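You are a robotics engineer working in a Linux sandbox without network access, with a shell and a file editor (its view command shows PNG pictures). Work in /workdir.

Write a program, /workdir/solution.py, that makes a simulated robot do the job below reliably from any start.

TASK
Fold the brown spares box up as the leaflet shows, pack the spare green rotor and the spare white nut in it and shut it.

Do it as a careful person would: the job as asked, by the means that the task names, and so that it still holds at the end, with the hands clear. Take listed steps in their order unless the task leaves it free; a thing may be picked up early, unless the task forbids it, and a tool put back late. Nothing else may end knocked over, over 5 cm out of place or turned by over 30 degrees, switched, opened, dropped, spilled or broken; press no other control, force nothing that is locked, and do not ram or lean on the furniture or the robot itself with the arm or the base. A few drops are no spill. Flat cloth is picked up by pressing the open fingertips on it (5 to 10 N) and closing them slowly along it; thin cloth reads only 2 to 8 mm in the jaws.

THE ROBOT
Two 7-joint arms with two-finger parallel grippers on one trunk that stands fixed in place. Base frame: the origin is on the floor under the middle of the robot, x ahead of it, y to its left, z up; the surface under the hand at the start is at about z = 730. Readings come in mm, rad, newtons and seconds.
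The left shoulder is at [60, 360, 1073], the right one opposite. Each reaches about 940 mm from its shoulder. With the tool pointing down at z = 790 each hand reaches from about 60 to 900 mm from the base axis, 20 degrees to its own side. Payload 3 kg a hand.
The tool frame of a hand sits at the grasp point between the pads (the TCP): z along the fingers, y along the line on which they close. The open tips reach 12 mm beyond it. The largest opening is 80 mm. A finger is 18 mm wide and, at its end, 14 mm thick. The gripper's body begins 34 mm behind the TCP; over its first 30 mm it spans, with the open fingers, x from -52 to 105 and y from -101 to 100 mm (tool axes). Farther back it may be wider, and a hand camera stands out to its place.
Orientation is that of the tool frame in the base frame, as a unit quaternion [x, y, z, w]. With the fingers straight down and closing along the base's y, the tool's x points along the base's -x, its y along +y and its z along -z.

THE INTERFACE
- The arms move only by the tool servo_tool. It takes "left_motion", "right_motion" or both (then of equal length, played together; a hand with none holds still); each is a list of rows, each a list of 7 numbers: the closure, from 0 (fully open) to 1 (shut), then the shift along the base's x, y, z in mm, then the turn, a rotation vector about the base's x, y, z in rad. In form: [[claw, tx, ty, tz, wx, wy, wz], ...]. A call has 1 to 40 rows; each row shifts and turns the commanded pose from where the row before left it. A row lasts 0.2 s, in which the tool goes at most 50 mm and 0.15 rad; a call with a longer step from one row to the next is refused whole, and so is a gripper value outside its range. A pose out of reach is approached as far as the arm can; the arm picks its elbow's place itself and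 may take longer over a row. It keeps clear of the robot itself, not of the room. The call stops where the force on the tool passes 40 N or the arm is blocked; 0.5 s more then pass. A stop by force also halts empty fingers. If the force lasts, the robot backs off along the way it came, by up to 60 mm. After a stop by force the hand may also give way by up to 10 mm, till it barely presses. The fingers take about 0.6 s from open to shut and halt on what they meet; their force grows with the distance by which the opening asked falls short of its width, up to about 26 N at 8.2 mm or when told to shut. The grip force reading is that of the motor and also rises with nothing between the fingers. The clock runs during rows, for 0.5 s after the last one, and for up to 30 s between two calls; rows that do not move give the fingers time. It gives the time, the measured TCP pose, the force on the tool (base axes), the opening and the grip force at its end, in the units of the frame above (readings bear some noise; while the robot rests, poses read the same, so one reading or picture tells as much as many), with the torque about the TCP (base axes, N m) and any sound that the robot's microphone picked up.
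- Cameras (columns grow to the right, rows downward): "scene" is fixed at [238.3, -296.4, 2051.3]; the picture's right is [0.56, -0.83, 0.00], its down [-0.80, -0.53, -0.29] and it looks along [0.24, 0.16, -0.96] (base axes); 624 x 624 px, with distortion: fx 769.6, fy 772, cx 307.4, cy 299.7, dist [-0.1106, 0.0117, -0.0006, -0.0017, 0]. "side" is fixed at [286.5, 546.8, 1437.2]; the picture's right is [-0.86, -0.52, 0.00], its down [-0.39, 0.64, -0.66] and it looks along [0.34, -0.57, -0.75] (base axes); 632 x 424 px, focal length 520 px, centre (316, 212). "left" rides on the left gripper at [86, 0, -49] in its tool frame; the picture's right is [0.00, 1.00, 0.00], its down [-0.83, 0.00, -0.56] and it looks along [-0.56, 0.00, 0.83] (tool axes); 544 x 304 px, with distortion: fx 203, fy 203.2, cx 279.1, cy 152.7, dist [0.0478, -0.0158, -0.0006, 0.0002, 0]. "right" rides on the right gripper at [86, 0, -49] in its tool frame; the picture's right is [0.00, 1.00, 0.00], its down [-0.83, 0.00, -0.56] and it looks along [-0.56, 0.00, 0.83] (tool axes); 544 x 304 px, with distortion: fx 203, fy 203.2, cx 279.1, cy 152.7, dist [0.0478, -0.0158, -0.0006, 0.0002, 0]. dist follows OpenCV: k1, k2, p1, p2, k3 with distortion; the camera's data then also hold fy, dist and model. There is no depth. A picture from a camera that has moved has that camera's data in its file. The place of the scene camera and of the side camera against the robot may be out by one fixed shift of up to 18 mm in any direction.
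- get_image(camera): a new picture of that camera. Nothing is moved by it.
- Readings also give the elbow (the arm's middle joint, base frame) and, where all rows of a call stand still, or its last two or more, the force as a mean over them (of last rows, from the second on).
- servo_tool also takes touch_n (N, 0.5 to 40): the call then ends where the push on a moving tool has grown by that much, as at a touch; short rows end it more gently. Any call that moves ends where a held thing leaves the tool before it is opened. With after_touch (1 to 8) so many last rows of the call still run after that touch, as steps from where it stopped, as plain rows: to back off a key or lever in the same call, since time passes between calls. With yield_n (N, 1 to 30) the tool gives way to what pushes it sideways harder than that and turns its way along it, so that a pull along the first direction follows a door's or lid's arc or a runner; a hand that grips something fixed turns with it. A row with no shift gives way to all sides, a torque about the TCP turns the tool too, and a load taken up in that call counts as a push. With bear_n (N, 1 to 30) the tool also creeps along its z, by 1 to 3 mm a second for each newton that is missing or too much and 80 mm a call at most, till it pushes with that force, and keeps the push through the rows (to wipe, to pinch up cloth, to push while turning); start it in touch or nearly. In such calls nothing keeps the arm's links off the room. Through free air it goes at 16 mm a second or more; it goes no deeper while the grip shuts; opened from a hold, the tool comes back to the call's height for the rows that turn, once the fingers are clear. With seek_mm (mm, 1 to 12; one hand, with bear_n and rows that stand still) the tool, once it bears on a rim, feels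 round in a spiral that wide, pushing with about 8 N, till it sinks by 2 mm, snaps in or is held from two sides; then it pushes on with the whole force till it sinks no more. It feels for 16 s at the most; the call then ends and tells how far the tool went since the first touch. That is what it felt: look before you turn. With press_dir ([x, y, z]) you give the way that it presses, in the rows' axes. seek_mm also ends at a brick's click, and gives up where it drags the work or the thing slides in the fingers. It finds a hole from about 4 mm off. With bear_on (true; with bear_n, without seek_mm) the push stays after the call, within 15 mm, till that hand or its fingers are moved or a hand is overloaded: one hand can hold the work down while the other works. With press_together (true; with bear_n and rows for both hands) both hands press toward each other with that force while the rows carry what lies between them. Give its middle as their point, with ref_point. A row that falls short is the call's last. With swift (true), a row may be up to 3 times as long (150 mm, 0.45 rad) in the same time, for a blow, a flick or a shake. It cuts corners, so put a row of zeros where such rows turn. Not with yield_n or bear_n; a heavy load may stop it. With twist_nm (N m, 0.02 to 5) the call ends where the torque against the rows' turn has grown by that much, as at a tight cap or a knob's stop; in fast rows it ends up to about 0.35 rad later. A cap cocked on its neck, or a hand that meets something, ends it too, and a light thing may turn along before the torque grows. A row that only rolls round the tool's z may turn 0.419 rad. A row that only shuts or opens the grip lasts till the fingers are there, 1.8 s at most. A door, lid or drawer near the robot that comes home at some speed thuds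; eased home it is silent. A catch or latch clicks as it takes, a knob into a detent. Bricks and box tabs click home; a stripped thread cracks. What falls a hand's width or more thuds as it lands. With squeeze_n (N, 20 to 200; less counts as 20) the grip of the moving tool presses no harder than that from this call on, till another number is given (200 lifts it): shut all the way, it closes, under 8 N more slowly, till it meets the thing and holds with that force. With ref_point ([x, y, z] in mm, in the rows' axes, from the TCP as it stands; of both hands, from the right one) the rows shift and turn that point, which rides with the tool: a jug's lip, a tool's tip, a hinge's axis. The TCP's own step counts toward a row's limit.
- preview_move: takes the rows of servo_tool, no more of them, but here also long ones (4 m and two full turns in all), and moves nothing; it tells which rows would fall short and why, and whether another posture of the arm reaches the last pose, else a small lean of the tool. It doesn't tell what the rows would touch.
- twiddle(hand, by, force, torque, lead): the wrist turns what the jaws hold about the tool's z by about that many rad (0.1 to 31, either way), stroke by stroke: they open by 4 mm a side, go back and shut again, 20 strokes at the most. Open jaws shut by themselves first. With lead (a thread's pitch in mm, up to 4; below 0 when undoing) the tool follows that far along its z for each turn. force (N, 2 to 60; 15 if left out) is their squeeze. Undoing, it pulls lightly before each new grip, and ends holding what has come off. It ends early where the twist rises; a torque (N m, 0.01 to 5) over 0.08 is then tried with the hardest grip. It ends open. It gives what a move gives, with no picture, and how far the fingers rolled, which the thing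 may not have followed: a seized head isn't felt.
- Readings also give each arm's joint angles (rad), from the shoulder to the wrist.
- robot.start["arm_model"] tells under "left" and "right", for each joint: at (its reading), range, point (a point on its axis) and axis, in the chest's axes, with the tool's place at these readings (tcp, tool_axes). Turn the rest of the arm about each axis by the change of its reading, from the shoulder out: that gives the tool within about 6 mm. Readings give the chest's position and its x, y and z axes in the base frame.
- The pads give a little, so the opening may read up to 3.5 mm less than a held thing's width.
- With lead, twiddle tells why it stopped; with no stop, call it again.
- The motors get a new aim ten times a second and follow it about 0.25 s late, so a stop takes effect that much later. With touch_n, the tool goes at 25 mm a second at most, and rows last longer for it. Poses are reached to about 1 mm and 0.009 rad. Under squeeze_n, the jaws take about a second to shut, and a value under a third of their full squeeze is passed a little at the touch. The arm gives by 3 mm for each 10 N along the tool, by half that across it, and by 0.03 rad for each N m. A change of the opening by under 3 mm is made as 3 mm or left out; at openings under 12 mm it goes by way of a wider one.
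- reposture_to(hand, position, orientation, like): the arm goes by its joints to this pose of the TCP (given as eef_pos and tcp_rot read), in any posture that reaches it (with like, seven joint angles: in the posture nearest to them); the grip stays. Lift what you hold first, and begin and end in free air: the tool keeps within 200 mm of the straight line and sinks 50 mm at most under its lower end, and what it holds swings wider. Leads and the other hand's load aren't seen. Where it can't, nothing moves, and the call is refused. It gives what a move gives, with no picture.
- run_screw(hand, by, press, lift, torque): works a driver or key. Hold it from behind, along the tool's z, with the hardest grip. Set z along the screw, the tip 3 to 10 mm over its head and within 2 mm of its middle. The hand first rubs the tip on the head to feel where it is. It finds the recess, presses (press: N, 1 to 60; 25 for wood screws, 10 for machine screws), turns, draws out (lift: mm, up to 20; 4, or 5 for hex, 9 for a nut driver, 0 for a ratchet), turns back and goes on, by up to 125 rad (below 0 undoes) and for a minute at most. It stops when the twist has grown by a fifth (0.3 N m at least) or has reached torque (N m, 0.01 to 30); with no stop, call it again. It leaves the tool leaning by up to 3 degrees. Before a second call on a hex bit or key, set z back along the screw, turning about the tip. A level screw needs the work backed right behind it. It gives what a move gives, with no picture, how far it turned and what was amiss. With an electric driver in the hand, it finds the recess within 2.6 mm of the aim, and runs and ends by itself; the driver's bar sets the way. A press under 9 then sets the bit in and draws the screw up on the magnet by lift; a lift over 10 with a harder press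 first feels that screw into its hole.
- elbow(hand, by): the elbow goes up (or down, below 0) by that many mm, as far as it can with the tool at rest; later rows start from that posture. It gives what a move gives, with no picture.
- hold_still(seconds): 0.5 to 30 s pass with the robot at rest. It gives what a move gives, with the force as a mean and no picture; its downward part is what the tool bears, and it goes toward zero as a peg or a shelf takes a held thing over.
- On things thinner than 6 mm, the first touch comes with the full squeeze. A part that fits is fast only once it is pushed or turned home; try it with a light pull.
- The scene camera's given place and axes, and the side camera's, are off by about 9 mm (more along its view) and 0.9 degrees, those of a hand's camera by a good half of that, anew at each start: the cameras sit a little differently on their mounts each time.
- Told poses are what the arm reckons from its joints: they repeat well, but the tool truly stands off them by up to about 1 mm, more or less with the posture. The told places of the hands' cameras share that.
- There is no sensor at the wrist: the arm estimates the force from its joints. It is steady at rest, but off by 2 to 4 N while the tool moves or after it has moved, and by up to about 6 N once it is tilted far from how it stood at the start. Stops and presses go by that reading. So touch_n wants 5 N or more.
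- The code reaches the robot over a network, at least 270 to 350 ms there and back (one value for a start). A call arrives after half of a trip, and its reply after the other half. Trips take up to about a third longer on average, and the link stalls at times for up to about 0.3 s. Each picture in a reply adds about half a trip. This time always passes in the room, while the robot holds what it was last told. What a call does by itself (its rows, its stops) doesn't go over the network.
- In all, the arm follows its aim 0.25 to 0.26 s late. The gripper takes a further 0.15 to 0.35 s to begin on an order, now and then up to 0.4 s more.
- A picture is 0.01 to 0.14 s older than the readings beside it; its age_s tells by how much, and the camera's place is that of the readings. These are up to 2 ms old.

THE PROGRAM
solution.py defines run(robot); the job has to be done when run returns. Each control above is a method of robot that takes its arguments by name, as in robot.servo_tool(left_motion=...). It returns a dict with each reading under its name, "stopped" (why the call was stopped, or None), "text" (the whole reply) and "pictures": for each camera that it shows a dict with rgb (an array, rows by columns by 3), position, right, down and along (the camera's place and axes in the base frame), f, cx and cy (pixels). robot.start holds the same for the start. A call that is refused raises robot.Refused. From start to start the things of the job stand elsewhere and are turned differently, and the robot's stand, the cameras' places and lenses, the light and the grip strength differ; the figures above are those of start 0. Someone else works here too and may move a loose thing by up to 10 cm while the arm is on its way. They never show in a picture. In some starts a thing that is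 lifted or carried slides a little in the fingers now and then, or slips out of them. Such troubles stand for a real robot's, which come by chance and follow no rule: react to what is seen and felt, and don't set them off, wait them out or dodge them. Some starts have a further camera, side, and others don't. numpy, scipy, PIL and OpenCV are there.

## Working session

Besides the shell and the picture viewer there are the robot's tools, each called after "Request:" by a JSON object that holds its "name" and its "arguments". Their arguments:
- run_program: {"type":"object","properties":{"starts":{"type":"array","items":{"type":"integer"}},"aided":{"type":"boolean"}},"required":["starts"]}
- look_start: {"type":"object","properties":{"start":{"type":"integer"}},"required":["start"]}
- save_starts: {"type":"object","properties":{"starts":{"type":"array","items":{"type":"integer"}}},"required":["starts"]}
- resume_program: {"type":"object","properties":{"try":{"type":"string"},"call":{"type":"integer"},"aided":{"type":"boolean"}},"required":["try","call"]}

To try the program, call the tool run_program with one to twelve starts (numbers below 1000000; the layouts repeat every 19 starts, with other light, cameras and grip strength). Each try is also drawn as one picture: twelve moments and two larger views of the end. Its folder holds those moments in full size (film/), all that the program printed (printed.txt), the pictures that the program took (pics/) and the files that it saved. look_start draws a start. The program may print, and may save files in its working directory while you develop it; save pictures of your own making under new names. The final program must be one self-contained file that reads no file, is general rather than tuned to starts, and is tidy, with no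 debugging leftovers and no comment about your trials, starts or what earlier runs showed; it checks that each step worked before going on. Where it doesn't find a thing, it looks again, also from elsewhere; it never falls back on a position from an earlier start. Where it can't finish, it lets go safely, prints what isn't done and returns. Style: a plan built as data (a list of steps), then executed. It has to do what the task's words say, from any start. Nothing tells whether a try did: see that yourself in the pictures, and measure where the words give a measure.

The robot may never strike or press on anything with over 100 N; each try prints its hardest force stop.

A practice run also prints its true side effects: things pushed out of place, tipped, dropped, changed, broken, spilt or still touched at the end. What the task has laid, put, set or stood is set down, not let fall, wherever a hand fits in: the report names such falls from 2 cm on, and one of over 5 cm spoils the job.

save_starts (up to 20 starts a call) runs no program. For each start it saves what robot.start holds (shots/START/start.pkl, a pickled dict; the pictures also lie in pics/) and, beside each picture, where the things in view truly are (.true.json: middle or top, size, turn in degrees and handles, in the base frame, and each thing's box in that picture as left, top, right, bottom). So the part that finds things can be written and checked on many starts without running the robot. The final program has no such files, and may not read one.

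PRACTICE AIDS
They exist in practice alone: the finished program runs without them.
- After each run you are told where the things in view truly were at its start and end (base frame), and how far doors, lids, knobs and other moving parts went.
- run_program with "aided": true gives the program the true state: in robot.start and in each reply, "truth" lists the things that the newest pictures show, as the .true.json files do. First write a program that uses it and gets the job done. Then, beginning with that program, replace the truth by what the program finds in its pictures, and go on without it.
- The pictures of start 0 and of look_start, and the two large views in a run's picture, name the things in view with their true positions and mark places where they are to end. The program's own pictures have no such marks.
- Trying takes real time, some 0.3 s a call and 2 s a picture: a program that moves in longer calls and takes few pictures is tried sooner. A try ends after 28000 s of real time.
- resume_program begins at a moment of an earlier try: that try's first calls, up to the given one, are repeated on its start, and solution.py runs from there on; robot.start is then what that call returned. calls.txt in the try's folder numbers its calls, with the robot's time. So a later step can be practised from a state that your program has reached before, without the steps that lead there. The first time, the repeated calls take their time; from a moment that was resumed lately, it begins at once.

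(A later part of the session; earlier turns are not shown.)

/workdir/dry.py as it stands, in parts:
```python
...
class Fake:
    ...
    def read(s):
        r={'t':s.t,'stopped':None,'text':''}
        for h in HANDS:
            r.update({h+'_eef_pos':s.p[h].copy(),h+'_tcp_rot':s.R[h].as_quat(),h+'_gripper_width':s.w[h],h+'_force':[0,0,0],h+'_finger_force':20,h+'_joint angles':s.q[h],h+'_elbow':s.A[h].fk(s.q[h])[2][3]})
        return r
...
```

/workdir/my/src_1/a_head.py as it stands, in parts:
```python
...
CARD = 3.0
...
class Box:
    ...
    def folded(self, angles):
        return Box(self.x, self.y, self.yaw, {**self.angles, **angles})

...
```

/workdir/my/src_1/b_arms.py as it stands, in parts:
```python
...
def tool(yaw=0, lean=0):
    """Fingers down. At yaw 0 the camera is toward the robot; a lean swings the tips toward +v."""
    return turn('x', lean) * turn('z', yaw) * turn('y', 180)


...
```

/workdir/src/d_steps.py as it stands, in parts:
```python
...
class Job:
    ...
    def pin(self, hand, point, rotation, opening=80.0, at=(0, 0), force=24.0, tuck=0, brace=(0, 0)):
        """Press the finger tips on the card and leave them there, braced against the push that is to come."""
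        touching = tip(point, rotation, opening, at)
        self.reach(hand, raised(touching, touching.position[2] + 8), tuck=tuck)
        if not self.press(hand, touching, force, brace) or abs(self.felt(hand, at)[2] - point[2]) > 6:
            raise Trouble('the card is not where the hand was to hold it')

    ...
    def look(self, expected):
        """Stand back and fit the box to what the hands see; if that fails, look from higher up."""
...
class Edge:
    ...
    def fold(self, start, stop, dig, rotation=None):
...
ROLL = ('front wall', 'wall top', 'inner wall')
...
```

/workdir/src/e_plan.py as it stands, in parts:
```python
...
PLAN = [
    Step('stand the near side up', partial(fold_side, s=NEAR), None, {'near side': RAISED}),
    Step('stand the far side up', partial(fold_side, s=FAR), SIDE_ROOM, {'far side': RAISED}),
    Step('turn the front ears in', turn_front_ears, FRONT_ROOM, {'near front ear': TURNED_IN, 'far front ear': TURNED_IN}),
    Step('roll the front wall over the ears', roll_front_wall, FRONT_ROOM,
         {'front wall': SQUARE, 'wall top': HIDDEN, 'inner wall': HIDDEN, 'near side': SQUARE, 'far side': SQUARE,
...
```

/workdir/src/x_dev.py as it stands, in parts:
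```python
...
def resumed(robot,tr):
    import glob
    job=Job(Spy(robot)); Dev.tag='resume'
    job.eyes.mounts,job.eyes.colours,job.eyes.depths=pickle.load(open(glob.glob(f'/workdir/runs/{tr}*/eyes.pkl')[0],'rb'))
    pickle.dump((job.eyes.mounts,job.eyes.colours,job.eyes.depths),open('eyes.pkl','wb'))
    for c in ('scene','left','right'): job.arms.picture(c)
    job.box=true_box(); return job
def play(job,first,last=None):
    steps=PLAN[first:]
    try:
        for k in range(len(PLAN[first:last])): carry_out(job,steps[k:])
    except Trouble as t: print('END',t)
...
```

```bash
cd /workdir; sed -n 251,490p src/d_steps.py; cat src/e_plan.py
```

```text
    edge.fold(job.box.angles[f'{END[s]} side'], 152, dig=2)


EAR_SWING = [(142, 128), (115, 130), (95, 130), (78, 124), (64, 113), (55, 99), (52, 81)]


def swing_ear(job, hand, s, front, way, height):
    """Push an ear round with the shut fingers along a level way, and come back."""
    def pose(u, v, z=height):
        return tip((s * u, -v if front else v, z), own(hand))
    job.reach(hand, pose(*way[0]))
    job.go(hand, *[pose(*place) for place in way[1:]], step=12)
    job.go(hand, *[pose(*place) for place in way[-2:4:-1]], pose(58, 125), pose(60, 132, 90), step=15)


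def turn_front_ears(job):
    job.pin('left', (-17, 120, CARD), tool(), force=17)
    for s in (NEAR, FAR):
        if job.box.angles[f'{END[s]} front ear'] < 40:
            swing_ear(job, 'right', s, True, EAR_SWING, 36)


def turn_back_ears(job, again=False):
    job.pin('right', (0, -86, 51), own('right', 10), force=15)
    for s in (NEAR, FAR):
        if again or job.box.angles[f'{END[s]} back ear'] < 78:
            swing_ear(job, 'left', s, False, EAR_SWING[:-1] + [(52, 73), (58, 55), (68, 50), (77, 50)], 34)


ROLL = ('front wall', 'wall top', 'inner wall')
ROLL_U, ROLL_GAP = 50, 44


def astride(v, z, opening=ROLL_GAP, face='inner', lean=0):
    """The jaws across the front wall; the place is that of a face of the finger on the lid's side, or of the other one."""
    side = np.sign(nose(tool(180), (0, 1))[1])
    offset = {'outer': opening / 2 + FINGER, 'inner': opening / 2, 'other': -opening / 2}[face]
    return tip((ROLL_U, v, z), tool(180, lean), opening, (0, side * offset))


def behind(wall, top, inner, below=5, back=0):
    """The back of a finger on the inner wall, so far below its edge."""
    steep = wall + top + inner < 90
    place = front_chain(wall, top, inner, 49.5) - (0, below) if steep else front_chain(wall, top, inner, 49.5 - below)
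    return astride(*(place + 2 * np.array([cos(wall), -sin(wall)]) - (back, 0)), face='outer')


def lift_inner_wall(job):
    """Raise the flat strip by the friction on its edge, get a finger under it and bend it up; tells the folds it keeps."""
    edge = Edge(job, 'right', (0, -89), (0, -1), 105, tool(180))
    found = edge.engage() + 105
    edge.go(*[(found - push, edge.floor + z) for push, z in ((5.5, 0), (5.5, 6), (5.5, 13), (6.5, 26), (12, 42), (19, 54))],
            step=10)
    edge.go((111, 54), (111, 8), step=15)
    start = astride(-200, 3, face='outer')
    job.go('right', start._replace(opening=0), *pause(start), step=15)
    job.go('right', *[astride(v, z, face='outer') for v, z in ((-189, edge.floor + 0.6), (-188, 9), (-186, 19))], step=6)
    job.go('right', *[behind(*folds) for folds in ((15, 12, 10), (21, 19, 14), (26, 32, 14), (24, 48, 14))], step=10)
    return 6, 24, 0


def crease_front_wall(job, folds):
    """Push the inner wall upright, take it by its edge and lead the front wall up; tells the folds they keep."""
    v, z = front_chain(*folds, 49.5)
    way = [(v, max(z - 12, 12))] + [place for place in ((-176, 40), (-160, 53), (-137, 60)) if place[0] > v + 8]
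    job.reach('right', astride(v - 16, way[0][1], 60, 'other'))
    job.go('right', *[astride(*place, 60, 'other') for place in way], step=10)
    job.go('right', *[astride(*way[-1], opening, 'other') for opening in (50, 40, 30, 20, 12)])
    arc = [astride(-90 - 48 * cos(a), 60 + 48 * (sin(a) - sin(20)), 0) for a in range(20, 71, 10)]
    job.go('right', *pause(arc[0]), *arc, squeeze_n=20)
    job.go('right', *pause(arc[-1]._replace(opening=ROLL_GAP)))
    return 33, 30, 0


def push_front_wall_over(job, folds):
    """Push the wall up and over with the back of a finger, and walk that finger out to the inner wall's edge."""
    job.reach('right', behind(*folds, 10, back=22))
    way = [(40, 40, 10, 10), (48, 46, 14, 10), (60, 46, 14, 9), (72, 46, 14, 8), (80, 46, 14, 7),
           (80, 58, 14, 5), (80, 70, 14, 5), (80, 84, 14, 5)]
    way = np.maximum(way, np.add([*folds, 0], (8, 12, 8, 0)))
    job.go('right', behind(*folds, 10), *[behind(*place) for place in way[:5]], step=10)
    job.go('right', *[behind(*place) for place in way[5:]], step=6)
    job.go('right', astride(-55, 44), step=4)
    job.go('right', astride(-55, 50.5), step=4)
    for _ in range(3):
        job.go('right', astride(-47, 50.5), astride(-59, 50.5), step=4)
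    job.go('right', astride(-47, 50.5), step=4)
    job.go('right', astride(-45, 50.5, 48), astride(-43, 50.5, 52), astride(-41, 50.5, 56), astride(-38, 50.5, 60), step=3)
    job.go('right', astride(-40, 50, 60), astride(-41, 43, 60), astride(-43, 36, 57), step=4)


def gather_front_wall(job):
    """Stand a wall that is creased all through up again, and come down on the inner wall."""
    job.reach('right', astride(-136, 28, 80, 'other'))
    job.go('right', *[astride(-94, 30, opening, 'other', lean=30) for opening in (80, 80, 60, 44, 44)], step=8)
    job.go('right', astride(-94, 33, 48, 'other'), step=6)


def roll_front_wall(job):
    """Roll the front wall over the ears. Pinched, and borne on with the palm, its tabs click home as the jaws let go."""
    job.pin('left', (-17, 120, CARD), tool(), force=23)
    folds = [job.box.angles[name] for name in ROLL]
    if sum(folds) < 22:
        folds = lift_inner_wall(job)
    if folds[0] < 22:
        folds = crease_front_wall(job, folds)
    if sum(folds) < 135:
        push_front_wall_over(job, folds)
    else:
        gather_front_wall(job)
    job.go('right', astride(-46, 29, 50), astride(-50, 22, 42), step=4, restarts=4)
    job.go('right', *[astride(*place) for place in ((-53, 15, 39), (-56, 10, 36), (-61, 5.5, 30), (-68, 6, 22), (-75, 7.5, 13))],
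           step=3, restarts=4)
    loose = tip((ROLL_U, -85.5, 8), tool(180), 22)
    job.go('right', *pause(loose._replace(opening=0)))
    if not job.arms.holds('right'):
        raise Trouble('the fingers missed the wall')
    job.go('right', *pause(loose))
    for force in (25, 29, 32):
        job.press('right', loose, force)
        bearing = job.aim('right')
        if not job.arms.clicks:
            job.go('right', *pause(bearing._replace(opening=0)))
            job.go('right', *[raised(bearing, bearing.position[2] + rise) for rise in (1, 1.2, 1.4, 1.6)])
        job.go('right', loose, step=5)
        if job.arms.clicks:
            return


def fold_wing(job, s):
    job.pin('right', (-15 * s, 170, CARD), own('right', 18), 70, at=(TIP_HALF_WIDTH, 0), brace=(s, 0))
    edge = Edge(job, 'left', (92 * s, 268), (s, 0), 41, own('left', 12))
    edge.fold(job.box.angles[f'{END[s]} wing'], 172, dig=4)


def fold_flap(job):
    job.pin('right', (0, 170, CARD), own('right', 18), 70, at=(TIP_HALF_WIDTH, 0), brace=(0, 1))
    edge = Edge(job, 'left', (0, 305.6), (0, 1), 40.4, tool())
    edge.fold(job.box.angles['flap'], 140, dig=2, rotation=own('left', 12))


def raise_back_wall(job):
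    """Lead the lid up by its flap, held taut so that the back wall's crease takes the fold."""
    def pose(wall, lid, lean, opening=0.0, back=0.0):
        return tip((-10, *lid_chain(wall, lid, 168.6)), tool(0, lean), opening, depth=26 + back)

    def lead(*way):
        job.go('left', *[pose(*folds) for folds in between(way, 4)], step=12, squeeze_n=20)

    def let_go(folds):
        job.go('left', *pause(pose(*folds, 56)), pose(*folds, 56, 60), step=15)

    job.pin('right', (-96.5, -55, 49.5), own('right', 30), 0, at=(TIP_HALF_WIDTH, FINGER / 2), force=22)
    start, trial, top, rest = (job.box.angles['back wall'], job.box.angles['lid'], 0), (28, 20, 24), (82, 14, 43), (36, 12, 28)
    job.reach('left', pose(*start, 56), 170)
    job.go('left', *pause(pose(*start)), squeeze_n=20)
    idle = job.arms.force('left')
    lead(start, (10, 18, 10), trial)
    if np.linalg.norm(job.arms.force('left') - idle) > 10:
        lead(trial, (2, 12, 5))
        let_go((2, 12, 5))
        job.look({'lid': 8})
        turn_back_ears(job, again=True)
        raise Trouble('a back ear was in the way')
    lead(trial, (55, 20, 37), top)
    lead(top, (58, 14, 35), rest)
    let_go(rest)


Spare = namedtuple('Spare', 'name likeness seen_at width height grip place')
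ROTOR = Spare('rotor', rotor_likeness, 26, 32, 24, 11, (-27, 0))
NUT = Spare('nut', nut_likeness, 15, 28, 18, 11, (56, 0))


def picking(place):
    """The hand's turn over the tray: the farther to the right, the more its short side is that way."""
    return tool(np.interp(place[1], (-440, -250), (-90, -20)))


def pack(job, spare):
    """Feel for the spare's top, take it by its sides and set it down in the box."""
    seen = job.find(spare)
    hand, found, wide = 'right', job.box.from_base(seen), spare.width + 22

    def pose(z, opening=0.0):
        return tip((*found[:2], z), turn('z', -job.box.yaw) * picking(seen), opening)

    def inside(z):
        return tip((*spare.place, z), tool(-20))
    job.reach(hand, pose(spare.height + 18))
    if not job.arms.touch(hand, 22):
        raise Trouble(f'the {spare.name} is not where it was seen')
    top = job.felt(hand)[2]
    job.go(hand, pose(top + 8), pose(top + 8, wide), pose(top - spare.grip, wide), step=8)
    job.go(hand, *pause(pose(top - spare.grip), 3), squeeze_n=20)
    if abs(job.arms.opening(hand) - spare.width) > 10:
        raise Trouble(f'the fingers missed the {spare.name}')
    down = CARD + spare.height - spare.grip
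    try:
        job.go(hand, pose(down + 62), inside(down + 62), inside(down + 12), step=20, squeeze_n=20)
    finally:
        if job.arms.holds(hand):
            job.arms.touch(hand, 78)
    loose = job.aim(hand)._replace(opening=spare.width + 10)
    job.go(hand, loose, raised(loose, 80), step=15)


def shut_lid(job):
    """Push the lid over from behind with one hand while the other holds the box and then tucks the flap in."""
    slant = own('right', 25)

    def pusher(wall, lid, along, off=CARD / 2):
        rotation = own('left', np.interp(wall + lid, (115, 150), (40, 18)))
        corner = TIP_HALF_WIDTH * abs(rotation.apply([1, 0, 0]) @ (0, sin(wall + lid), -cos(wall + lid)))
        return tip((30, *lid_chain(wall, lid, along, off + corner)), rotation)

    def tucker(v, z):
        return tip((-15, v, z), slant, 60, at=(-TIP_HALF_WIDTH, 0))

    job.pin('right', (-15, -86, 51), slant, 60, at=(TIP_HALF_WIDTH, 0), force=20, tuck=30)
    wall, lid = job.box.angles['back wall'], job.box.angles['lid']
    job.go('left', tip((0, 340, 200), own('left', 20)), pusher(wall, lid, 195, 30), pusher(wall, lid, 150, 22))
    way = [(35, 20, 145), (50, 25, 138), (65, 30, 130), (80, 33, 125), (88, 35, 125)]
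    way = [(wall, lid, 150)] + [place for place in way if sum(place[:2]) > min(wall + lid + 10, 120)]
    job.go('left', *[pusher(*p) for p in between(way, 3)], step=14)
    job.go('right', tucker(-78, 68), tucker(-130, 76), step=10)
    job.go('left', *[pusher(90, a, 115) for a in (41, 45, 51, 55, 61, 65, 68, 72)], step=10)
    job.go('right', tucker(-74, 74), step=8)
    job.go_both({'left': [pusher(90, 76, 115), pusher(90, 80, 115)], 'right': [tucker(-74, 65), tucker(-77, 62)]}, step=5)
    job.go('right', tucker(-108, 70), tucker(-115, 90), step=10)
    job.go('left', *[pusher(90, a, 115) for a in (84, 87, 90, 92)], step=5)
    job.go('left', raised(job.aim('left'), 90), step=5)


# ----------------------------------------------------------------------------------------------- the plan

Step = namedtuple('Step', 'name action room folds spares clicks', defaults=(None, {}, (), False))
Fold = namedtuple('Fold', 'least usual most')

BLANK = (-125, 150, -191, 346)
SIDE_ROOM = room(428, BLANK, (150, 243, -150, 10))
FRONT_ROOM = room(440, BLANK, (150, 190, -235, -70), (-12, 12, -230, -191), (38, 62, -272, -191))
TRAY_AND_LID = (-125, 135, -95, 380)
BACK_ROOM = room(490, TRAY_AND_LID, (135, 190, 30, 235))
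FAR_WING_ROOM = room(490, TRAY_AND_LID, (135, 245, 216, 375))
NEAR_WING_ROOM = room(522, TRAY_AND_LID)
LID_ROOM = room(490, TRAY_AND_LID)

RAISED, TURNED_IN, SQUARE, TUCKABLE = Fold(55, 72, 110), Fold(40, 57, 120), Fold(78, 90, 105), Fold(52, 72, 125)
HIDDEN = Fold(45, 90, 125)

PLAN = [
    Step('stand the near side up', partial(fold_side, s=NEAR), None, {'near side': RAISED}),
    Step('stand the far side up', partial(fold_side, s=FAR), SIDE_ROOM, {'far side': RAISED}),
    Step('turn the front ears in', turn_front_ears, FRONT_ROOM, {'near front ear': TURNED_IN, 'far front ear': TURNED_IN}),
    Step('roll the front wall over the ears', roll_front_wall, FRONT_ROOM,
         {'front wall': SQUARE, 'wall top': HIDDEN, 'inner wall': HIDDEN, 'near side': SQUARE, 'far side': SQUARE,
          'near front ear': HIDDEN, 'far front ear': HIDDEN}, clicks=True),
    Step('turn the back ears in', turn_back_ears, BACK_ROOM, {'near back ear': SQUARE, 'far back ear': SQUARE}),
    Step('bend the far wing up', partial(fold_wing, s=FAR), FAR_WING_ROOM, {'far wing': SQUARE}),
    Step('bend the near wing up', partial(fold_wing, s=NEAR), NEAR_WING_ROOM, {'near wing': SQUARE}),
    Step('bend the flap up', fold_flap, LID_ROOM, {'flap': TUCKABLE}),
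    Step('raise the back wall', raise_back_wall, LID_ROOM,
         {'back wall': Fold(12, 29, 125), 'lid': Fold(-15, 0, 125)}),
    Step('pack the rotor', partial(pack, spare=ROTOR), spares=[ROTOR]),
    Step('pack the nut', partial(pack, spare=NUT), spares=[NUT]),
    Step('shut the lid', shut_lid, None, {'back wall': Fold(80, 89, 100), 'lid': Fold(82, 92, 105)}),
]
TRIES = 5


def make_room(job, steps):
    """Slide the box if it lies askew or the first of these steps would be cramped; the later ones have a say."""
    def cost(home):
        first, *later = (max(job.eyes.crowding(needed, home), -12) for needed in rooms)
        return first + sum(6 if lack > -3 else 0.1 * lack for lack in later) + 0.01 * np.hypot(home.x - 510, home.y - 20)
    rooms = list({id(step.room): step.room for step in steps if step.room}.values())
    home = min((Box(x, y, 0, job.box.angles) for x in range(420, 615, 5) for y in range(-35, 125, 5)), key=cost)
    bearable = max(0, job.eyes.crowding(rooms[0], home) + 6)
    for _ in range(3):
        if abs(job.box.yaw) < 6 and job.eyes.crowding(rooms[0], job.box) <= bearable:
            return
        slide(job, home)
        job.look({})


def done(job, step):
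    return (all(fold.least <= job.box.angles[name] <= fold.most for name, fold in step.folds.items())
            and all(map(job.packed, step.spares)) and (job.arms.clicks or not step.clicks))


def carry_out(job, steps):
    """Do the first of these steps, and again if the pictures don't show it done."""
    step = steps[0]
    for _ in range(TRIES):
        try:
            if step.room:
                make_room(job, steps)
            step.action(job)
        except Trouble as trouble:
            print(f'While trying to {step.name}: {trouble}')
        job.look({name: fold.usual for name, fold in step.folds.items()})
        if done(job, step):
            return
    raise Trouble(f'could not {step.name}')


def run(robot):
    job, steps = Job(robot), list(PLAN)
    try:
        job.survey()
        while steps:
            carry_out(job, steps)
            steps.pop(0)
        print('The box is folded, packed and shut.')
    except (Trouble, robot.Refused) as trouble:
        if job.box:
            with suppress(Trouble, robot.Refused):
                job.lift_off(CRUISE)
        print(f'Stopped: {trouble}. Not done: {"; ".join(step.name for step in steps)}.')
```

```bash
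cd /workdir; cat src/dev.py src/x_dev.py; cat my/S my/L my/D my/C | head -80
```

```text
# ---- development harness (never part of the final program)
import sys, pickle, traceback
sys.path.insert(0,'/workdir')
import kin, card
SH={'near side':'LS','far side':'RS','near front ear':'LF','far front ear':'RF','near back ear':'LB','far back ear':'RB','front wall':'FW','wall top':'WT','inner wall':'IW','back wall':'BW','lid':'LID','near wing':'LW','far wing':'RW','flap':'FL'}
TN={n:'brown spares box '+n.replace('near','left').replace('far','right').replace(' wing',' lid wing').replace('flap','lid flap') for n in SH}
def I(v): return ','.join(str(int(round(x))) for x in v)
def log(*a):
    with open('log.txt','a') as f: f.write(' '.join(map(str,a))+'\n')
class Dev:
    truth={}; F={}; told={}; job=None; n=0; pics=[]
    arms={h:kin.Arm(pickle.load(open('/workdir/shots/0/start.pkl','rb')),h) for h in HANDS}
def note(r):
    for t in r.get('truth') or []: Dev.truth[t['name']]=t
def true_box():
    b=Dev.truth.get('brown spares box')
    if not b: return None
    yaw=[b['yaw']]
    for n,o in (('near side',90),('far side',-90),('front wall',180),('back wall',0)):
        if TN[n] in Dev.truth:
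            a=Dev.truth[TN[n]]['axis']; y=(np.degrees(np.arctan2(a[1],a[0]))-o+180)%360-180
            if abs(y-b['yaw'])<0.9: yaw.append(y)
    return Box(*b['centre'][:2],float(np.mean(yaw)),{n:Dev.truth[TN[n]]['now'] for n in SH if TN[n] in Dev.truth})
class Spy:
    def __init__(s,robot):
        s.r=robot; s.start={**{k:v for k,v in pickle.load(open('/workdir/shots/0/start.pkl','rb')).items() if k in('arm_model','chest position')},**robot.start}; s.Refused=getattr(robot,'Refused',Exception); note(robot.start)
    def get_image(s,camera):
        r=s.r.get_image(camera=camera); note(r); return r
    def elbow(s,**k):
        r=s.r.elbow(**k); note(r); log('  elbow',k,I(r[k['hand']+'_elbow'])); return r
    def hold_still(s,**k):
        r=s.r.hold_still(**k); note(r); return r
    def reposture_to(s,**k):
        r=s.r.reposture_to(**k); note(r); log('  reposture'); return r
    def servo_tool(s,**k):
        r=s.r.servo_tool(**k); note(r); job=Dev.job
        box=job.box or Box(0,0,0); o=''
        where=[f for f in traceback.extract_stack()[:-1] if f.name not in('go','go_both','play','recover','<listcomp>')][-1]
        for h in HANDS:
            if h+'_motion' not in k:
                F=turn('z',-box.yaw).apply(r[h+'_force'])
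                if np.linalg.norm(F-Dev.F.get(h,0))>4: o+=f' ({h[0]} F {I(F)})'; Dev.F[h]=F
                continue
            Dev.F[h]=turn('z',-box.yaw).apply(r[h+'_force'])
            aim=job.arms.aim[h].position+np.sum(np.array(k[h+'_motion'])[:,1:4],0); p=np.array(r[h+'_eef_pos']); Z=turn('z',-box.yaw); w=r[h+'_gripper_width']
            o+=f" {h[0].upper()} {I(box.from_base(p))} e {I(Z.apply(p-aim))} F {I(Z.apply(r[h+'_force']))}"+(f" w{w:.1f}" if 0.3<w<79 else '')
        extra=[l.replace(' (the readings are from after the stop); the commanded pose is now the measured one','').replace('out of reach, approached as far as the arm can','OOR')[:110] for l in r['text'].split('\n') if not l.startswith(('t:','left_','right_','chest ','left joints allow','stops so far','hardest press','right joints allow'))]
        t=true_box(); a=''
        if t:
            for n,v in t.angles.items():
                if abs(v-Dev.told.get(n,0))>=1.5: Dev.told[n]=v; a+=f' {SH[n]}={v:.0f}'
            d=box.from_base(t.origin)[:2]; b=Dev.truth['brown spares box']; st=f" box={I(d)} y{t.yaw-box.yaw:.0f}"+(f" t{b['tilt']}" if b['tilt'] else '')
            if job.box and (np.abs(d).max()>1.6 or abs(t.yaw-box.yaw)>0.9 or b['tilt']): a+=st
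            for h in HANDS:
                c=card.clearance({SH[n]:v for n,v in t.angles.items()},t.from_base(r[h+'_eef_pos']),(turn('z',-t.yaw)*Rotation.from_quat(r[h+'_tcp_rot'])).as_matrix(),r[h+'_gripper_width'],0)
                a+=''.join(f" {h[0].upper()}:{n}{v:.0f}" for n,v in c.items() if not n.startswith(('tip','fing')))
        g,n=kin.arm_gap(Dev.arms,{h:r[h+'_joint angles'] for h in HANDS})
        if g<28: a+=f' GAP {n}{g:.0f}'
        for h in HANDS:
            if r[h+'_elbow'][1]<-425: a+=f" ELBOW{r[h+'_elbow'][1]:.0f}"
        log(f"[{r['t']:.0f}] {where.name}",o,*extra,'|'+a)
        with open('data.pkl','ab') as f: pickle.dump(({k:v for k,v in r.items() if k not in('pictures','text')},{h+'':job.arms.aim[h].position for h in HANDS},where.name),f)
        return r
def keep(pics,tag,box=None,**more):
    Dev.n+=1; t=true_box()
    pickle.dump(dict(**more,pics=pics,tag=tag,truth=dict(Dev.truth),true=t and (t.x,t.y,t.yaw,t.angles),guess=box and (box.x,box.y,box.yaw,box.angles)),open(f'look{Dev.n:02d}.pkl','wb'))

# ---- dev hooks
_run=run; _init=Job.__init__; _cal=Eyes.calibrate; _fit=fit_box; _carry=carry_out; _spot=spot; _slide=slide
def _i(s,robot): _init(s,robot); Dev.job=s
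Job.__init__=_i
def errs(b,names=()):
    t=true_box()
    if b is None: return 'NONE'
    o=f'at {b.x:.0f},{b.y:.0f} y{b.yaw:.1f}'
    if t: o+=f' err {b.x-t.x:.1f},{b.y-t.y:.1f},{b.yaw-t.yaw:.1f}'
    return o+''.join(f' {SH[n]}={b.angles[n]:.0f}'+(f'({t.angles[n]:.0f})' if t else '') for n in names)
def _c(s,rounds,guess):
    b=_cal(s,rounds,guess); keep([p[h] for p in rounds for h in HANDS],'survey'); log('>> survey',errs(b))
    pickle.dump((s.mounts,s.colours,s.depths),open('eyes.pkl','wb')); return b
Eyes.calibrate=_c
def fit_box(views,box,expected):
    b=_fit(views,box,expected); keep([v.picture for v in views],Dev.tag,box,expected=expected,fit=(b.x,b.y,b.yaw,b.angles))
    log('>>',errs(b,expected),f'q{fit_quality(views,b):.2f} clicks {Dev.job.arms.clicks}'); return b
def spot(view,likeness,middle,reach):
    p=_spot(view,likeness,middle,reach); n='rotor' if likeness is rotor_likeness else 'nut'
    t=Dev.truth.get({'rotor':'spare green rotor','nut':'spare white nut'}[n]); keep([view.picture],'spot '+n,Dev.job.box,middle=middle,reach=reach,found=p)
    log('>> spot',n,None if p is None else I(p[:2]),I(t['centre']) if t else ''); return p
def slide(job,home):
    log(f'== slide to {home.x},{home.y}',[round(float(job.eyes.crowding(r,home))) for r in (SIDE_ROOM,FRONT_ROOM,BACK_ROOM,FAR_WING_ROOM,NEAR_WING_ROOM)]); _slide(job,home)
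def carry_out(job,steps):
    Dev.tag=steps[0].name; log('==',Dev.tag); _carry(job,steps)
def print(*a): log('!!',*a); sys.stdout.write(' '.join(map(str,a))+'\n')
def resumed(robot,tr):
    import glob
    job=Job(Spy(robot)); Dev.tag='resume'
    job.eyes.mounts,job.eyes.colours,job.eyes.depths=pickle.load(open(glob.glob(f'/workdir/runs/{tr}*/eyes.pkl')[0],'rb'))
    pickle.dump((job.eyes.mounts,job.eyes.colours,job.eyes.depths),open('eyes.pkl','wb'))
    for c in ('scene','left','right'): job.arms.picture(c)
    job.box=true_box(); return job
def play(job,first,last=None):
    steps=PLAN[first:]
    try:
        for k in range(len(PLAN[first:last])): carry_out(job,steps[k:])
    except Trouble as t: print('END',t)
def run(robot): _run(Spy(robot))
#!/usr/bin/env python3
# summary of the newest n runs (or those matching a pattern); only steps with something to note unless -a
import sys,glob,os,re
a=[x for x in sys.argv[1:] if x!='-a'] or ['1']
ds=sorted(glob.glob('/workdir/runs/*'),key=lambda d:(d.split('/')[-1][:3],os.path.getmtime(d)))
ds=ds[-int(a[0]):] if len(a[0])<3 else [d for d in ds if d.split('/')[-1].startswith(a[0])]
for d in ds:
    print(d.split('/')[-1]); out=[['survey']]
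    for l in open(d+'/log.txt'):
        l=l.strip()
        if l.startswith('== slide'): out[-1].append(l[3:])
        elif l.startswith('=='): out.append([l[3:].replace(' the ',' ')[:18]])
        elif l.startswith('>> spot'):
            if 'None' in l: out[-1].append(l[3:])
        elif l.startswith('>>'): out[-1].append(l[3:].replace('clicks ','c').replace('at ','@'))
        elif l.startswith('!!'): out[-1].append(re.sub(r'While trying to [^:]*:','',l)[:70])
        elif l.startswith('['):
            t,w=l.split()[:2]
            m=re.search(r'stopped in row \d+ \((\w+) hand\): (?:the force on the tool passed its limit at (\d+)|(?!the force on the tool changed)(.{30}))',l)
            if m: out[-1].append(f'{t}{w}:STOP {m[1][0]}{m[2] or m[3]}')
            for k in ('OOR','thud','leant'):
                if k in l: out[-1].append(f'{t}{w}:{k}')
    for o in out:
        if '-a' in sys.argv or len(o)>2 or o is out[-1]: print('  ',' | '.join(o)[:int(os.environ.get('C',400))])
#!/bin/bash
# newest log
d=$(ls -d /workdir/runs/*/ | sort | tail -${1:-1} | head -1); echo $d; tail -n ${N:-60} $d/log.txt
#!/usr/bin/env python3
# my/D t0 t1 [try]: both hands' readings
import sys,glob,pickle,numpy as np
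sys.path.insert(0,'/workdir'); import kin
d=sorted(glob.glob('/workdir/runs/'+(sys.argv[3] if len(sys.argv)>3 else '')+'*'))[-1]
f=open(d+'/data.pkl','rb'); I=lambda v:','.join(f'{x:.0f}' for x in v)
st=pickle.load(open('/workdir/shots/0/start.pkl','rb')); A={h:kin.Arm(st,h) for h in ('left','right')}
while True:
    try: r,aim,w=pickle.load(f)
    except EOFError: break
    if float(sys.argv[1])<=r['t']<=float(sys.argv[2]):
        g=kin.arm_gap(A,{h:r[h+'_joint angles'] for h in A})
        print(f"{r['t']:.1f}",w,*[f"| {np.round(r[h+'_eef_pos'],1).tolist()} F {I(r[h+'_force'])} q {I(np.degrees(r[h+'_joint angles']))}" for h in A],f'{g[0]:.0f}',g[1],r['stopped'] or '')
#!/bin/bash
# call number of the last call that ended at or before time $1 in try $2
d=$(ls -d /workdir/runs/${2:-*}* | tail -1); awk -v t=$1 '$2<=t+0.6{l=$0} END{print l}' $d/calls.txt
```

Request:
{"name": "resume_program", "arguments": {"try": "088_start10", "call": 142, "aided": true}}

```text
start 10: the program ran to its end; ended at 399 s after 49 calls; force stops 2, the hardest at 61 N; side effects: spares box is still touched; spares box lid is still touched; picture: runs/094_start10/film.png
truly, at the start (base frame, mm): brown spares box middle [409.0, -62.0, 731.0], turned -19.0 degrees; spare green rotor middle [390.0, -334.0, 746.0], turned 105.0 degrees; brown spares box inside top [410.0, -60.0, 733.0], turned -19.0 degrees; spare white nut middle [481.0, -363.0, 743.0], turned 75.0 degrees; brown spares box right side middle [524.0, -101.0, 731.0], turned to 0.0 degrees (shut 90.0, open 0.0); brown spares box right back ear middle [560.0, 6.0, 731.0], turned to 0.0 degrees (shut 90.0, open 0.0); brown spares box back wall middle [446.0, 45.0, 731.0], turned to -0.0 degrees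 (shut 90.0, open 0.0); brown spares box front wall middle [373.0, -169.0, 731.0], turned to -0.0 degrees (shut 90.0, open 0.0); brown spares box right front ear middle [486.0, -210.0, 731.0], turned to -0.0 degrees (shut 90.0, open 0.0); grey tray middle [421.0, -348.0, 735.0], turned 75.0 degrees; brown spares box right lid wing middle [587.0, 115.0, 731.0], turned to 0.0 degrees (shut 90.0, open 0.0); brown spares box lid middle [481.0, 147.0, 731.0], turned to 0.0 degrees (shut 90.0, open 0.0); brown spares box left side middle [295.0, -23.0, 731.0], turned to 0.0 degrees (shut 90.0, open 0.0); brown spares box left back ear middle [332.0, 84.0, 731.0], turned to 0.0 degrees (shut 90.0, open 0.0); brown spares box wall top middle [364.0, -195.0, 731.0], turned to -0.0 degrees (shut 90.0, open 0.0); brown spares box inner wall middle [355.0, -221.0, 731.0], turned to 0.0 degrees (shut 90.0, open 0.0)
truly, at the end (base frame, mm): brown spares box middle [459.0, 0.0, 731.0], turned -1.0 degrees; spare green rotor middle [390.0, -334.0, 746.0], turned 105.0 degrees; brown spares box inside top [459.0, 2.0, 733.0], turned -1.0 degrees; spare white nut middle [481.0, -363.0, 743.0], turned 75.0 degrees; brown spares box right front ear middle [525.0, -86.0, 756.0], turned to 89.6 degrees (shut 90.0, open 0.0); brown spares box back wall middle [460.0, 114.0, 731.0], turned to -0.0 degrees (shut 90.0, open 0.0); brown spares box front wall middle [457.0, -89.0, 756.0], turned to 89.4 degrees (shut 90.0, open 0.0); brown spares box inner wall middle [458.0, -82.0, 756.0], turned to 89.5 degrees (shut 90.0, open 0.0); brown spares box wall top middle [457.0, -86.0, 780.0], turned to 89.6 degrees (shut 90.0, open 0.0); brown spares box left back ear middle [352.0, 112.0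, 755.0], turned to -24.8 degrees (shut 90.0, open 0.0); brown spares box right side middle [555.0, -1.0, 756.0], turned to 89.2 degrees (shut 90.0, open 0.0); brown spares box lid middle [461.0, 222.0, 731.0], turned to 0.0 degrees (shut 90.0, open 0.0); brown spares box right back ear middle [559.0, 112.0, 755.0], turned to -4.4 degrees (shut 90.0, open 0.0); brown spares box left front ear middle [390.0, -85.0, 756.0], turned to 89.6 degrees (shut 90.0, open 0.0); brown spares box left side middle [362.0, 1.0, 756.0], turned to 90.0 degrees (shut 90.0, open 0.0); brown spares box left lid wing middle [351.0, 226.0, 732.0], turned to 0.9 degrees (shut 90.0, open 0.0)
truly, parts that move: brown spares box right side turns from 90 (shut) to 0 (open) degrees: 0 at the start, 0 to 140.7 on the way, 89.2 at the end; brown spares box right back ear turns from 90 (shut) to 0 (open) degrees: 0 at the start, -10.4 to 0.4 on the way, -4.4 at the end; brown spares box back wall turns from 90 (shut) to 0 (open) degrees: -0 at the start, -0 to 2.4 on the way, -0 at the end; brown spares box front wall turns from 90 (shut) to 0 (open) degrees: -0 at the start, -0 to 90.1 on the way, 89.4 at the end; brown spares box right front ear turns from 90 (shut) to 0 (open) degrees: -0 at the start, -10.4 to 119.8 on the way, 89.6 at the end; brown spares box right lid wing turns from 90 (shut) to 0 (open) degrees: 0 at the start, 0 to 0.5 on the way, 0.5 at the end; brown spares box lid turns from 90 (shut) to 0 (open) degrees: 0 at the start, 0 to 0 on the way, 0 at the end; brown spares box left side turns from 90 (shut) to 0 (open) degrees: 0 at the start, 0 to 150.1 on the way, 90 at the end
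```

```bash
cd /workdir; N=50 my/L | cut -c1-190
```

```text
/workdir/runs/094_start10/
  reposture
[312] reach  L -17,120,22 e 0,0,0 F 1,1,-1 | RS=72 RF=57 RB=-4 LS=85 LF=61 LB=-27
[314] press  L -18,121,15 e 1,-1,9 F 0,4,25 |
  reposture
[320] reach  R -1,-186,21 e -1,0,1 F -1,1,1 |
[321] engage  R -1,-186,15 e -1,0,3 F -6,1,6 |
[323] engage  R -1,-215,14 e -1,-1,0 F 1,-1,1 |
[324] engage  R 0,-214,13 e 0,0,1 F 1,-1,1 |
[325] engage  R 0,-214,12 e 0,0,1 F 0,-1,1 |
[327] engage  R 0,-205,13 e 0,0,1 F 1,1,0 |
[328] engage  R -1,-204,12 e -1,-1,0 F 0,-1,0 |
[329] engage  R -1,-203,12 e -1,-2,0 F -1,-6,0 |
[332] lift_inner_wall  R 0,-186,66 e 0,-2,0 F 0,-5,2 | FW=22 WT=12 IW=11 LS=81
[334] lift_inner_wall  R -1,-214,20 e -1,0,0 F -1,0,0 | FW=4 WT=-1 IW=-1
[337] lift_inner_wall  R 49,-236,15 e -1,0,1 F 0,0,0 w44.4 |
[339] lift_inner_wall  R 50,-225,31 e 0,-3,0 F -1,-7,0 w43.2 | FW=10 WT=3 IW=2
[342] lift_inner_wall  R 50,-175,84 e 0,-1,1 F -1,-3,1 w43.9 | FW=24 WT=49 IW=14 LS=79
[343] hover  R 49,-174,126 e -1,0,1 F -1,1,0 w44.4 | FW=6 WT=20 IW=-1
  reposture
[346] reach  R 50,-173,33 e 0,0,0 F -1,0,-2 w60.5 |
[349] crease_front_wall  R 50,-108,73 e 0,-1,1 F -1,-3,2 w59.8 | FW=19 WT=59 IW=12 RS=66
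[351] crease_front_wall  R 50,-132,72 e 0,-1,0 F 1,-2,0 w12.2 | WT=62 IW=9
[354] crease_front_wall  (l F -1,3,3) R 51,-125,89 e 1,-18,-11 F 1,-1,-1 w2.6 stopped in row 10 (left hand): the force on the tool passed its limit at 61 N | FW=30 WT=52 IW=6 BW=2 LS=83 LF=7
[355] crease_front_wall  L -17,121,15 e 2,0,9 F 0,8,28 | FW=32 box=0,5 y0 t2
[356] crease_front_wall  R 50,-107,100 e 0,-1,0 F 1,-3,-1 w2.9 | FW=56 WT=35 IW=0 RS=64 RF=72 LS=80 LF=82 box=0,5 y0 t1
[359] crease_front_wall  R 50,-107,100 e 0,-1,0 F -1,-1,-1 w44.2 | FW=42 WT=38 IW=2 BW=-0 RF=61 LF=76 box=0,4 y0
[360] hover  R 50,-106,125 e 0,0,0 F -1,2,1 w43.9 | FW=26 WT=32 RF=57 LF=66 box=0,4 y0
  reposture
[364] reach  R 50,-213,78 e 0,0,0 F -2,-1,0 w43.9 | box=0,4 y0
[368] push_front_wall_over  R 50,-98,93 e 0,0,1 F 0,-2,2 w43.7 | FW=74 WT=59 IW=7 RF=91 LS=78 LF=85 box=0,4 y0
[370] push_front_wall_over  R 50,-80,67 e 0,2,4 F -2,3,8 w44.4 | FW=81 WT=80 IW=14 RS=83 RF=117 LS=86 LF=91 box=0,4 y0
[372] push_front_wall_over  R 50,-76,60 e 0,1,4 F -3,1,8 w43.9 | FW=84 WT=90 IW=12 RS=92 RF=120 LS=89 box=0,4 y0
[373] push_front_wall_over  R 50,-77,64 e 0,0,1 F -1,1,2 w43.9 | FW=82 IW=9 RS=88 RF=106 LF=89 box=0,4 y0
[375] push_front_wall_over  R 49,-81,64 e -1,0,2 F -1,2,2 w44.2 | FW=78 WT=91 RF=91 box=0,4 y0
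[377] push_front_wall_over  R 50,-80,64 e 0,1,2 F -1,4,4 w44.4 | RF=89 box=0,4 y0
[379] push_front_wall_over  R 50,-80,64 e 0,1,2 F 0,4,2 w44.4 | box=0,4 y0
[380] push_front_wall_over  R 50,-70,63 e 0,-1,1 F 0,-2,2 w43.7 | FW=88 WT=86 IW=7 RF=95 box=0,4 y0
[382] push_front_wall_over  R 50,-69,63 e 0,-1,0 F 0,-2,2 w60.2 | FW=90 WT=84 RF=97 box=0,4 y0
[384] push_front_wall_over  R 50,-72,50 e 0,0,2 F -1,2,2 w56.6 | FW=87 WT=95 IW=16 RS=90 RF=89 box=0,4 y0
[387] roll_front_wall  R 50,-71,36 e 0,0,2 F 0,4,2 w41.3 | WT=97 IW=37 box=0,4 y0
[390] roll_front_wall  (l F 2,2,25) R 49,-79,21 e -1,3,2 F -3,7,3 w18.5 | FW=89 WT=80 IW=88 box=0,3 y0
[392] roll_front_wall  R 49,-84,21 e -1,2,2 F -2,7,1 w9.4 | WT=71 IW=109 box=0,2 y0
[394] roll_front_wall  R 49,-84,22 e -1,2,2 F 0,1,-1 w22.3 | WT=78 IW=101 box=0,2 y0
[396] press  R 49,-86,17 e 2,1,7 F 0,2,15 w22.3 heard: click, click | WT=82 IW=97 box=0,2 y0 R:body-WT-1 R:body-IW-1
[397] press  R 50,-86,16 e 3,2,10 F 1,1,21 w22.3 | WT=90 IW=90 box=0,2 y0 R:body-FW-1 R:body-WT-1 R:body-IW-1
[398] roll_front_wall  R 50,-86,20 e 0,-1,0 F 0,-1,0 w22.3 | box=0,2 y0
```

```bash
cd /workdir; python3 - <<'E'
import re
p='src/d_steps.py'; s=open(p).read()
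s=s.replace("""job.pin('left', (-17, 120, CARD), tool(), force=23)""","""job.pin('left', (-17, 120, CARD), tool(), force=23, brace=(0, -1))""")
open(p,'w').write(s)
E
cat > src/t.py <<'E'
def run(robot):
    job=resumed(robot,'088_start10'); job.box=job.box.folded({n:0 for n in ROLL})
    job.look({name: fold.usual for name, fold in PLAN[3].folds.items()}); play(job,3,4)
E
./B t; sed -n 180,192p runs/088_start10*/calls.txt
```

```text
180 384.9 s servo_tool
181 385.9 s servo_tool
182 388.2 s servo_tool
183 389.6 s servo_tool
184 391.1 s servo_tool
185 393.7 s servo_tool
186 394.7 s servo_tool
187 396.6 s servo_tool
188 400.2 s reposture_to
189 403.3 s reposture_to
190 405.1 s servo_tool
191 405.5 s get_image
192 406.0 s get_image
```

Request:
{"name": "resume_program", "arguments": {"try": "088_start10", "call": 187, "aided": true}}

```text
start 10: the program ran to its end; ended at 496 s after 46 calls; force stops 1, the hardest at 40 N; side effects: none; picture: runs/095_start10/film.png
truly, at the start (base frame, mm): brown spares box middle [409.0, -62.0, 731.0], turned -19.0 degrees; spare green rotor middle [390.0, -334.0, 746.0], turned 105.0 degrees; brown spares box inside top [410.0, -60.0, 733.0], turned -19.0 degrees; spare white nut middle [481.0, -363.0, 743.0], turned 75.0 degrees; brown spares box right side middle [524.0, -101.0, 731.0], turned to 0.0 degrees (shut 90.0, open 0.0); brown spares box right back ear middle [560.0, 6.0, 731.0], turned to 0.0 degrees (shut 90.0, open 0.0); brown spares box back wall middle [446.0, 45.0, 731.0], turned to -0.0 degrees (shut 90.0, open 0.0); brown spares box front wall middle [373.0, -169.0, 731.0], turned to -0.0 degrees (shut 90.0, open 0.0); brown spares box right front ear middle [486.0, -210.0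, 731.0], turned to -0.0 degrees (shut 90.0, open 0.0); grey tray middle [421.0, -348.0, 735.0], turned 75.0 degrees; brown spares box right lid wing middle [587.0, 115.0, 731.0], turned to 0.0 degrees (shut 90.0, open 0.0); brown spares box lid middle [481.0, 147.0, 731.0], turned to 0.0 degrees (shut 90.0, open 0.0); brown spares box left side middle [295.0, -23.0, 731.0], turned to 0.0 degrees (shut 90.0, open 0.0); brown spares box left back ear middle [332.0, 84.0, 731.0], turned to 0.0 degrees (shut 90.0, open 0.0); brown spares box wall top middle [364.0, -195.0, 731.0], turned to -0.0 degrees (shut 90.0, open 0.0); brown spares box inner wall middle [355.0, -221.0, 731.0], turned to 0.0 degrees (shut 90.0, open 0.0)
truly, at the end (base frame, mm): brown spares box middle [459.0, -1.0, 732.0], turned -1.0 degrees; spare green rotor middle [390.0, -334.0, 746.0], turned 105.0 degrees; brown spares box inside top [459.0, 1.0, 733.0], turned -1.0 degrees; spare white nut middle [481.0, -363.0, 743.0], turned 75.0 degrees; brown spares box wall top middle [458.0, -87.0, 780.0], turned to 89.5 degrees (shut 90.0, open 0.0); brown spares box front wall middle [458.0, -90.0, 756.0], turned to 89.4 degrees (shut 90.0, open 0.0); brown spares box inner wall middle [458.0, -83.0, 756.0], turned to 89.6 degrees (shut 90.0, open 0.0); brown spares box left front ear middle [390.0, -86.0, 756.0], turned to 89.6 degrees (shut 90.0, open 0.0); brown spares box right front ear middle [525.0, -87.0, 756.0], turned to 89.6 degrees (shut 90.0, open 0.0); brown spares box lid flap middle [463.0, 324.0, 732.0], turned to 0.0 degrees (shut 90.0, open 0.0); brown spares box lid middle [462.0, 221.0, 731.0], turned to 0.0 degrees (shut 90.0, open 0.0); brown spares box right lid wing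 middle [573.0, 222.0, 732.0], turned to 0.4 degrees (shut 90.0, open 0.0); brown spares box left side middle [362.0, 1.0, 756.0], turned to 90.0 degrees (shut 90.0, open 0.0); brown spares box right side middle [556.0, -2.0, 756.0], turned to 89.2 degrees (shut 90.0, open 0.0); brown spares box right back ear middle [559.0, 111.0, 755.0], turned to -4.3 degrees (shut 90.0, open 0.0); brown spares box left lid wing middle [351.0, 225.0, 732.0], turned to 0.3 degrees (shut 90.0, open 0.0)
truly, parts that move: brown spares box right side turns from 90 (shut) to 0 (open) degrees: 0 at the start, 0 to 91.6 on the way, 89.2 at the end; brown spares box right back ear turns from 90 (shut) to 0 (open) degrees: 0 at the start, -4.4 to 0 on the way, -4.3 at the end; brown spares box back wall turns from 90 (shut) to 0 (open) degrees: -0 at the start, -0 to 1.5 on the way, -0 at the end; brown spares box front wall turns from 90 (shut) to 0 (open) degrees: -0 at the start, -0 to 90.1 on the way, 89.4 at the end; brown spares box right front ear turns from 90 (shut) to 0 (open) degrees: -0 at the start, -0 to 127.5 on the way, 89.6 at the end; brown spares box right lid wing turns from 90 (shut) to 0 (open) degrees: 0 at the start, 0 to 0.4 on the way, 0.4 at the end; brown spares box lid turns from 90 (shut) to 0 (open) degrees: 0 at the start, 0 to 0.2 on the way, 0 at the end; brown spares box left side turns from 90 (shut) to 0 (open) degrees: 0 at the start, 0 to 90.1 on the way, 90 at the end
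```

```bash
cd /workdir; N=70 my/L | cut -c1-190
```

```text
/workdir/runs/095_start10/
[400] lift_off  L -20,282,125 e 0,0,0 F -1,-1,0 R 48,-85,125 e 0,0,0 F 0,0,0 w22.1 | FW=5 WT=26 RS=73 RF=51 RB=-4 LS=79 LF=61 LB=-27
  reposture
  reposture
[408] stand_back  L 52,300,191 e 0,0,-1 F 0,0,-1 R 0,-140,192 e 0,0,0 F 0,0,0 |
>> at 457,-1 y-0.8 err -1.5,1.0,-0.1 FW=9(5) WT=-9(26) IW=27(-1) LS=80(79) RS=73(73) LF=60(61) RF=54(51) q0.88 clicks 0
== roll the front wall over the ears
  reposture
[428] reach  L -17,120,23 e 0,0,0 F 0,0,2 |
[430] press  L -18,120,15 e 1,1,9 F -5,8,26 |
  reposture
[435] reach  R 50,-174,30 e 0,0,0 F -1,0,0 w60.0 |
[438] crease_front_wall  R 50,-107,72 e 0,0,1 F -2,-3,0 w60.5 | FW=19 WT=62 IW=10 RS=64 RF=57 box=2,-1 y1
[440] crease_front_wall  R 50,-130,72 e 0,1,0 F 0,-2,0 w12.0 | WT=64 IW=9 box=2,-1 y1
[443] crease_front_wall  (l F -1,2,2) R 50,-127,87 e 0,-21,-13 F 0,-1,-1 w2.6 stopped in row 9 (left hand): the force on the tool passed its limit at 40 N | FW=30 WT=52 IW=7 BW=2 LS=82 LF=71
[444] crease_front_wall  L -18,119,15 e 1,0,9 F -4,8,29 | FW=32 box=3,2 y0 t1
[446] crease_front_wall  R 50,-107,99 e 0,-1,-1 F -1,-4,-1 w2.9 | FW=60 WT=34 IW=-1 RF=74 LF=82 box=3,2 y0 t1
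[448] crease_front_wall  R 49,-106,100 e -1,0,0 F -2,0,0 w43.9 | FW=44 WT=38 IW=2 BW=-0 RF=63 LF=77 box=3,2 y0
[449] hover  R 50,-106,125 e 0,0,0 F 1,0,0 w43.9 | FW=26 WT=33 RF=57 LF=66 box=3,2 y0
  reposture
[452] reach  R 50,-212,78 e 0,0,0 F -1,2,0 w43.9 | box=3,2 y0
[456] push_front_wall_over  R 50,-98,93 e 0,-1,0 F -1,-3,0 w43.7 | FW=76 WT=57 IW=7 RF=94 LS=79 LF=86 box=3,2 y0
[458] push_front_wall_over  R 49,-79,68 e -1,3,5 F 0,3,9 w44.4 | FW=85 WT=75 IW=14 RS=81 RF=122 LS=85 LF=96 box=3,2 y0
[459] push_front_wall_over  R 49,-75,60 e -1,2,4 F -3,-1,9 w43.9 | FW=89 WT=85 IW=12 RS=92 RF=128 LS=88 box=3,2 y0
[461] push_front_wall_over  R 49,-77,63 e -1,0,1 F 0,-1,3 w43.7 | FW=87 IW=9 RS=88 RF=115 LF=89 box=3,2 y0
[462] push_front_wall_over  R 50,-80,64 e 0,1,2 F 1,2,3 w44.2 | FW=80 WT=89 RF=97 box=3,2 y0
[465] push_front_wall_over  R 50,-80,63 e 0,1,1 F 1,3,3 w44.2 | FW=78 WT=91 RF=89 box=3,2 y0
[467] push_front_wall_over  R 49,-80,64 e -1,1,2 F 0,2,4 w44.2 | FW=80 box=3,2 y0
[468] push_front_wall_over  R 50,-69,63 e 0,0,1 F 0,-2,2 w43.7 | FW=89 WT=85 IW=7 RF=95 box=3,2 y0
[470] push_front_wall_over  R 50,-69,63 e 0,-1,0 F 0,-1,2 w60.2 | box=3,2 y0
[472] push_front_wall_over  R 50,-72,50 e 0,0,2 F -1,-1,5 w57.4 | FW=87 WT=95 IW=15 RS=90 RF=91 box=3,2 y0
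[474] roll_front_wall  R 51,-71,36 e 1,0,2 F -1,1,3 w41.8 | WT=98 IW=33 RF=90 LS=90 box=3,2 y0
[476] roll_front_wall  (l F -2,4,29) R 49,-79,20 e -1,2,1 F -3,8,1 w21.8 | WT=87 IW=76 box=2,1 y0
[478] roll_front_wall  R 49,-85,21 e -1,0,1 F -1,4,2 w10.1 | FW=90 WT=70 IW=109 RS=88 box=2,0 y0
[480] roll_front_wall  R 50,-86,20 e 0,-1,0 F 0,0,-1 w22.3 | WT=78 IW=101 box=2,0 y0
[482] press  R 49,-86,17 e 2,1,7 F 1,-1,15 w22.3 heard: click, click | WT=83 IW=96 box=2,0 y0 R:body-WT-1 R:body-IW-1
[483] press  R 50,-86,16 e 3,2,10 F 1,0,22 w22.3 | WT=89 IW=90 box=2,0 y0 R:body-FW-1 R:body-WT-1 R:body-IW-1
[485] roll_front_wall  R 50,-86,20 e 0,0,0 F 0,1,0 w22.3 | box=2,0 y0
[486] lift_off  L -19,199,124 e 0,0,-1 F 1,1,1 R 50,-86,125 e 0,-1,0 F -1,2,0 w22.3 | box=2,0 y0
  reposture
  reposture
[495] stand_back  L 53,300,192 e 0,0,0 F -1,1,0 R 0,-140,191 e 0,0,0 F -1,1,-1 | box=2,0 y0
>> at 459,-0 y-0.7 err -0.4,0.9,-0.0 FW=86(89) WT=110(90) IW=78(90) LS=86(90) RS=90(89) LF=84(90) RF=85(90) q0.94 clicks 2
```

```bash
cd /workdir; grep -h -o "\] [a-z_]* .*(\(left\|right\) hand): the force on the tool passed its limit at [0-9]*" runs/0[6-9]*/log.txt | sed -E 's/\] ([a-z_]+) .*\((left|right) hand\).* at ([0-9]+)/\3 \1 \2/' | sort -n | tail -25 | tr '\n' ';'; my/D 439 447 095 | cut -c1-230
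```

```text
40 reach left;40 reach left;40 roll_front_wall left;40 roll_front_wall left;40 roll_front_wall left;40 slide left;40 slide left;40 slide left;40 slide right;40 sweep left;40 sweep right;44 shut_lid left;44 shut_lid left;46 roll_front_wall right;46 shut_lid left;46 shut_lid left;46 shut_lid left;47 shut_lid left;47 shut_lid left;47 shut_lid left;48 shut_lid left;49 shut_lid left;49 shut_lid left;51 shut_lid left;61 crease_front_wall left;440.2 crease_front_wall | [440.2, 118.8, 745.1] F -1,8,26 q -23,41,45,137,-70,30,81 | [504.8, -132.1, 801.9] F 0,-2,0 q -17,30,40,134,-41,29,-123 162 l6/l7 
442.8 crease_front_wall | [439.6, 119.2, 745.9] F -0,2,2 q -23,41,45,137,-71,29,81 | [504.8, -129.1, 817.3] F -0,-1,-1 q -19,28,42,134,-39,31,-125 161 l6/l7 stopped in row 9 (left hand): the force on the tool passed its limit at 4
444.3 crease_front_wall | [440.0, 118.3, 745.2] F -4,8,29 q -23,41,45,137,-70,29,80 | [504.4, -128.7, 817.5] F -0,0,-1 q -19,28,42,134,-39,31,-125 158 l6/l7 
445.5 crease_front_wall | [440.0, 118.3, 745.1] F -2,7,28 q -23,41,45,137,-70,29,80 | [504.6, -108.8, 829.4] F -1,-4,-1 q -17,27,44,133,-37,33,-124 139 l6/l7 
```

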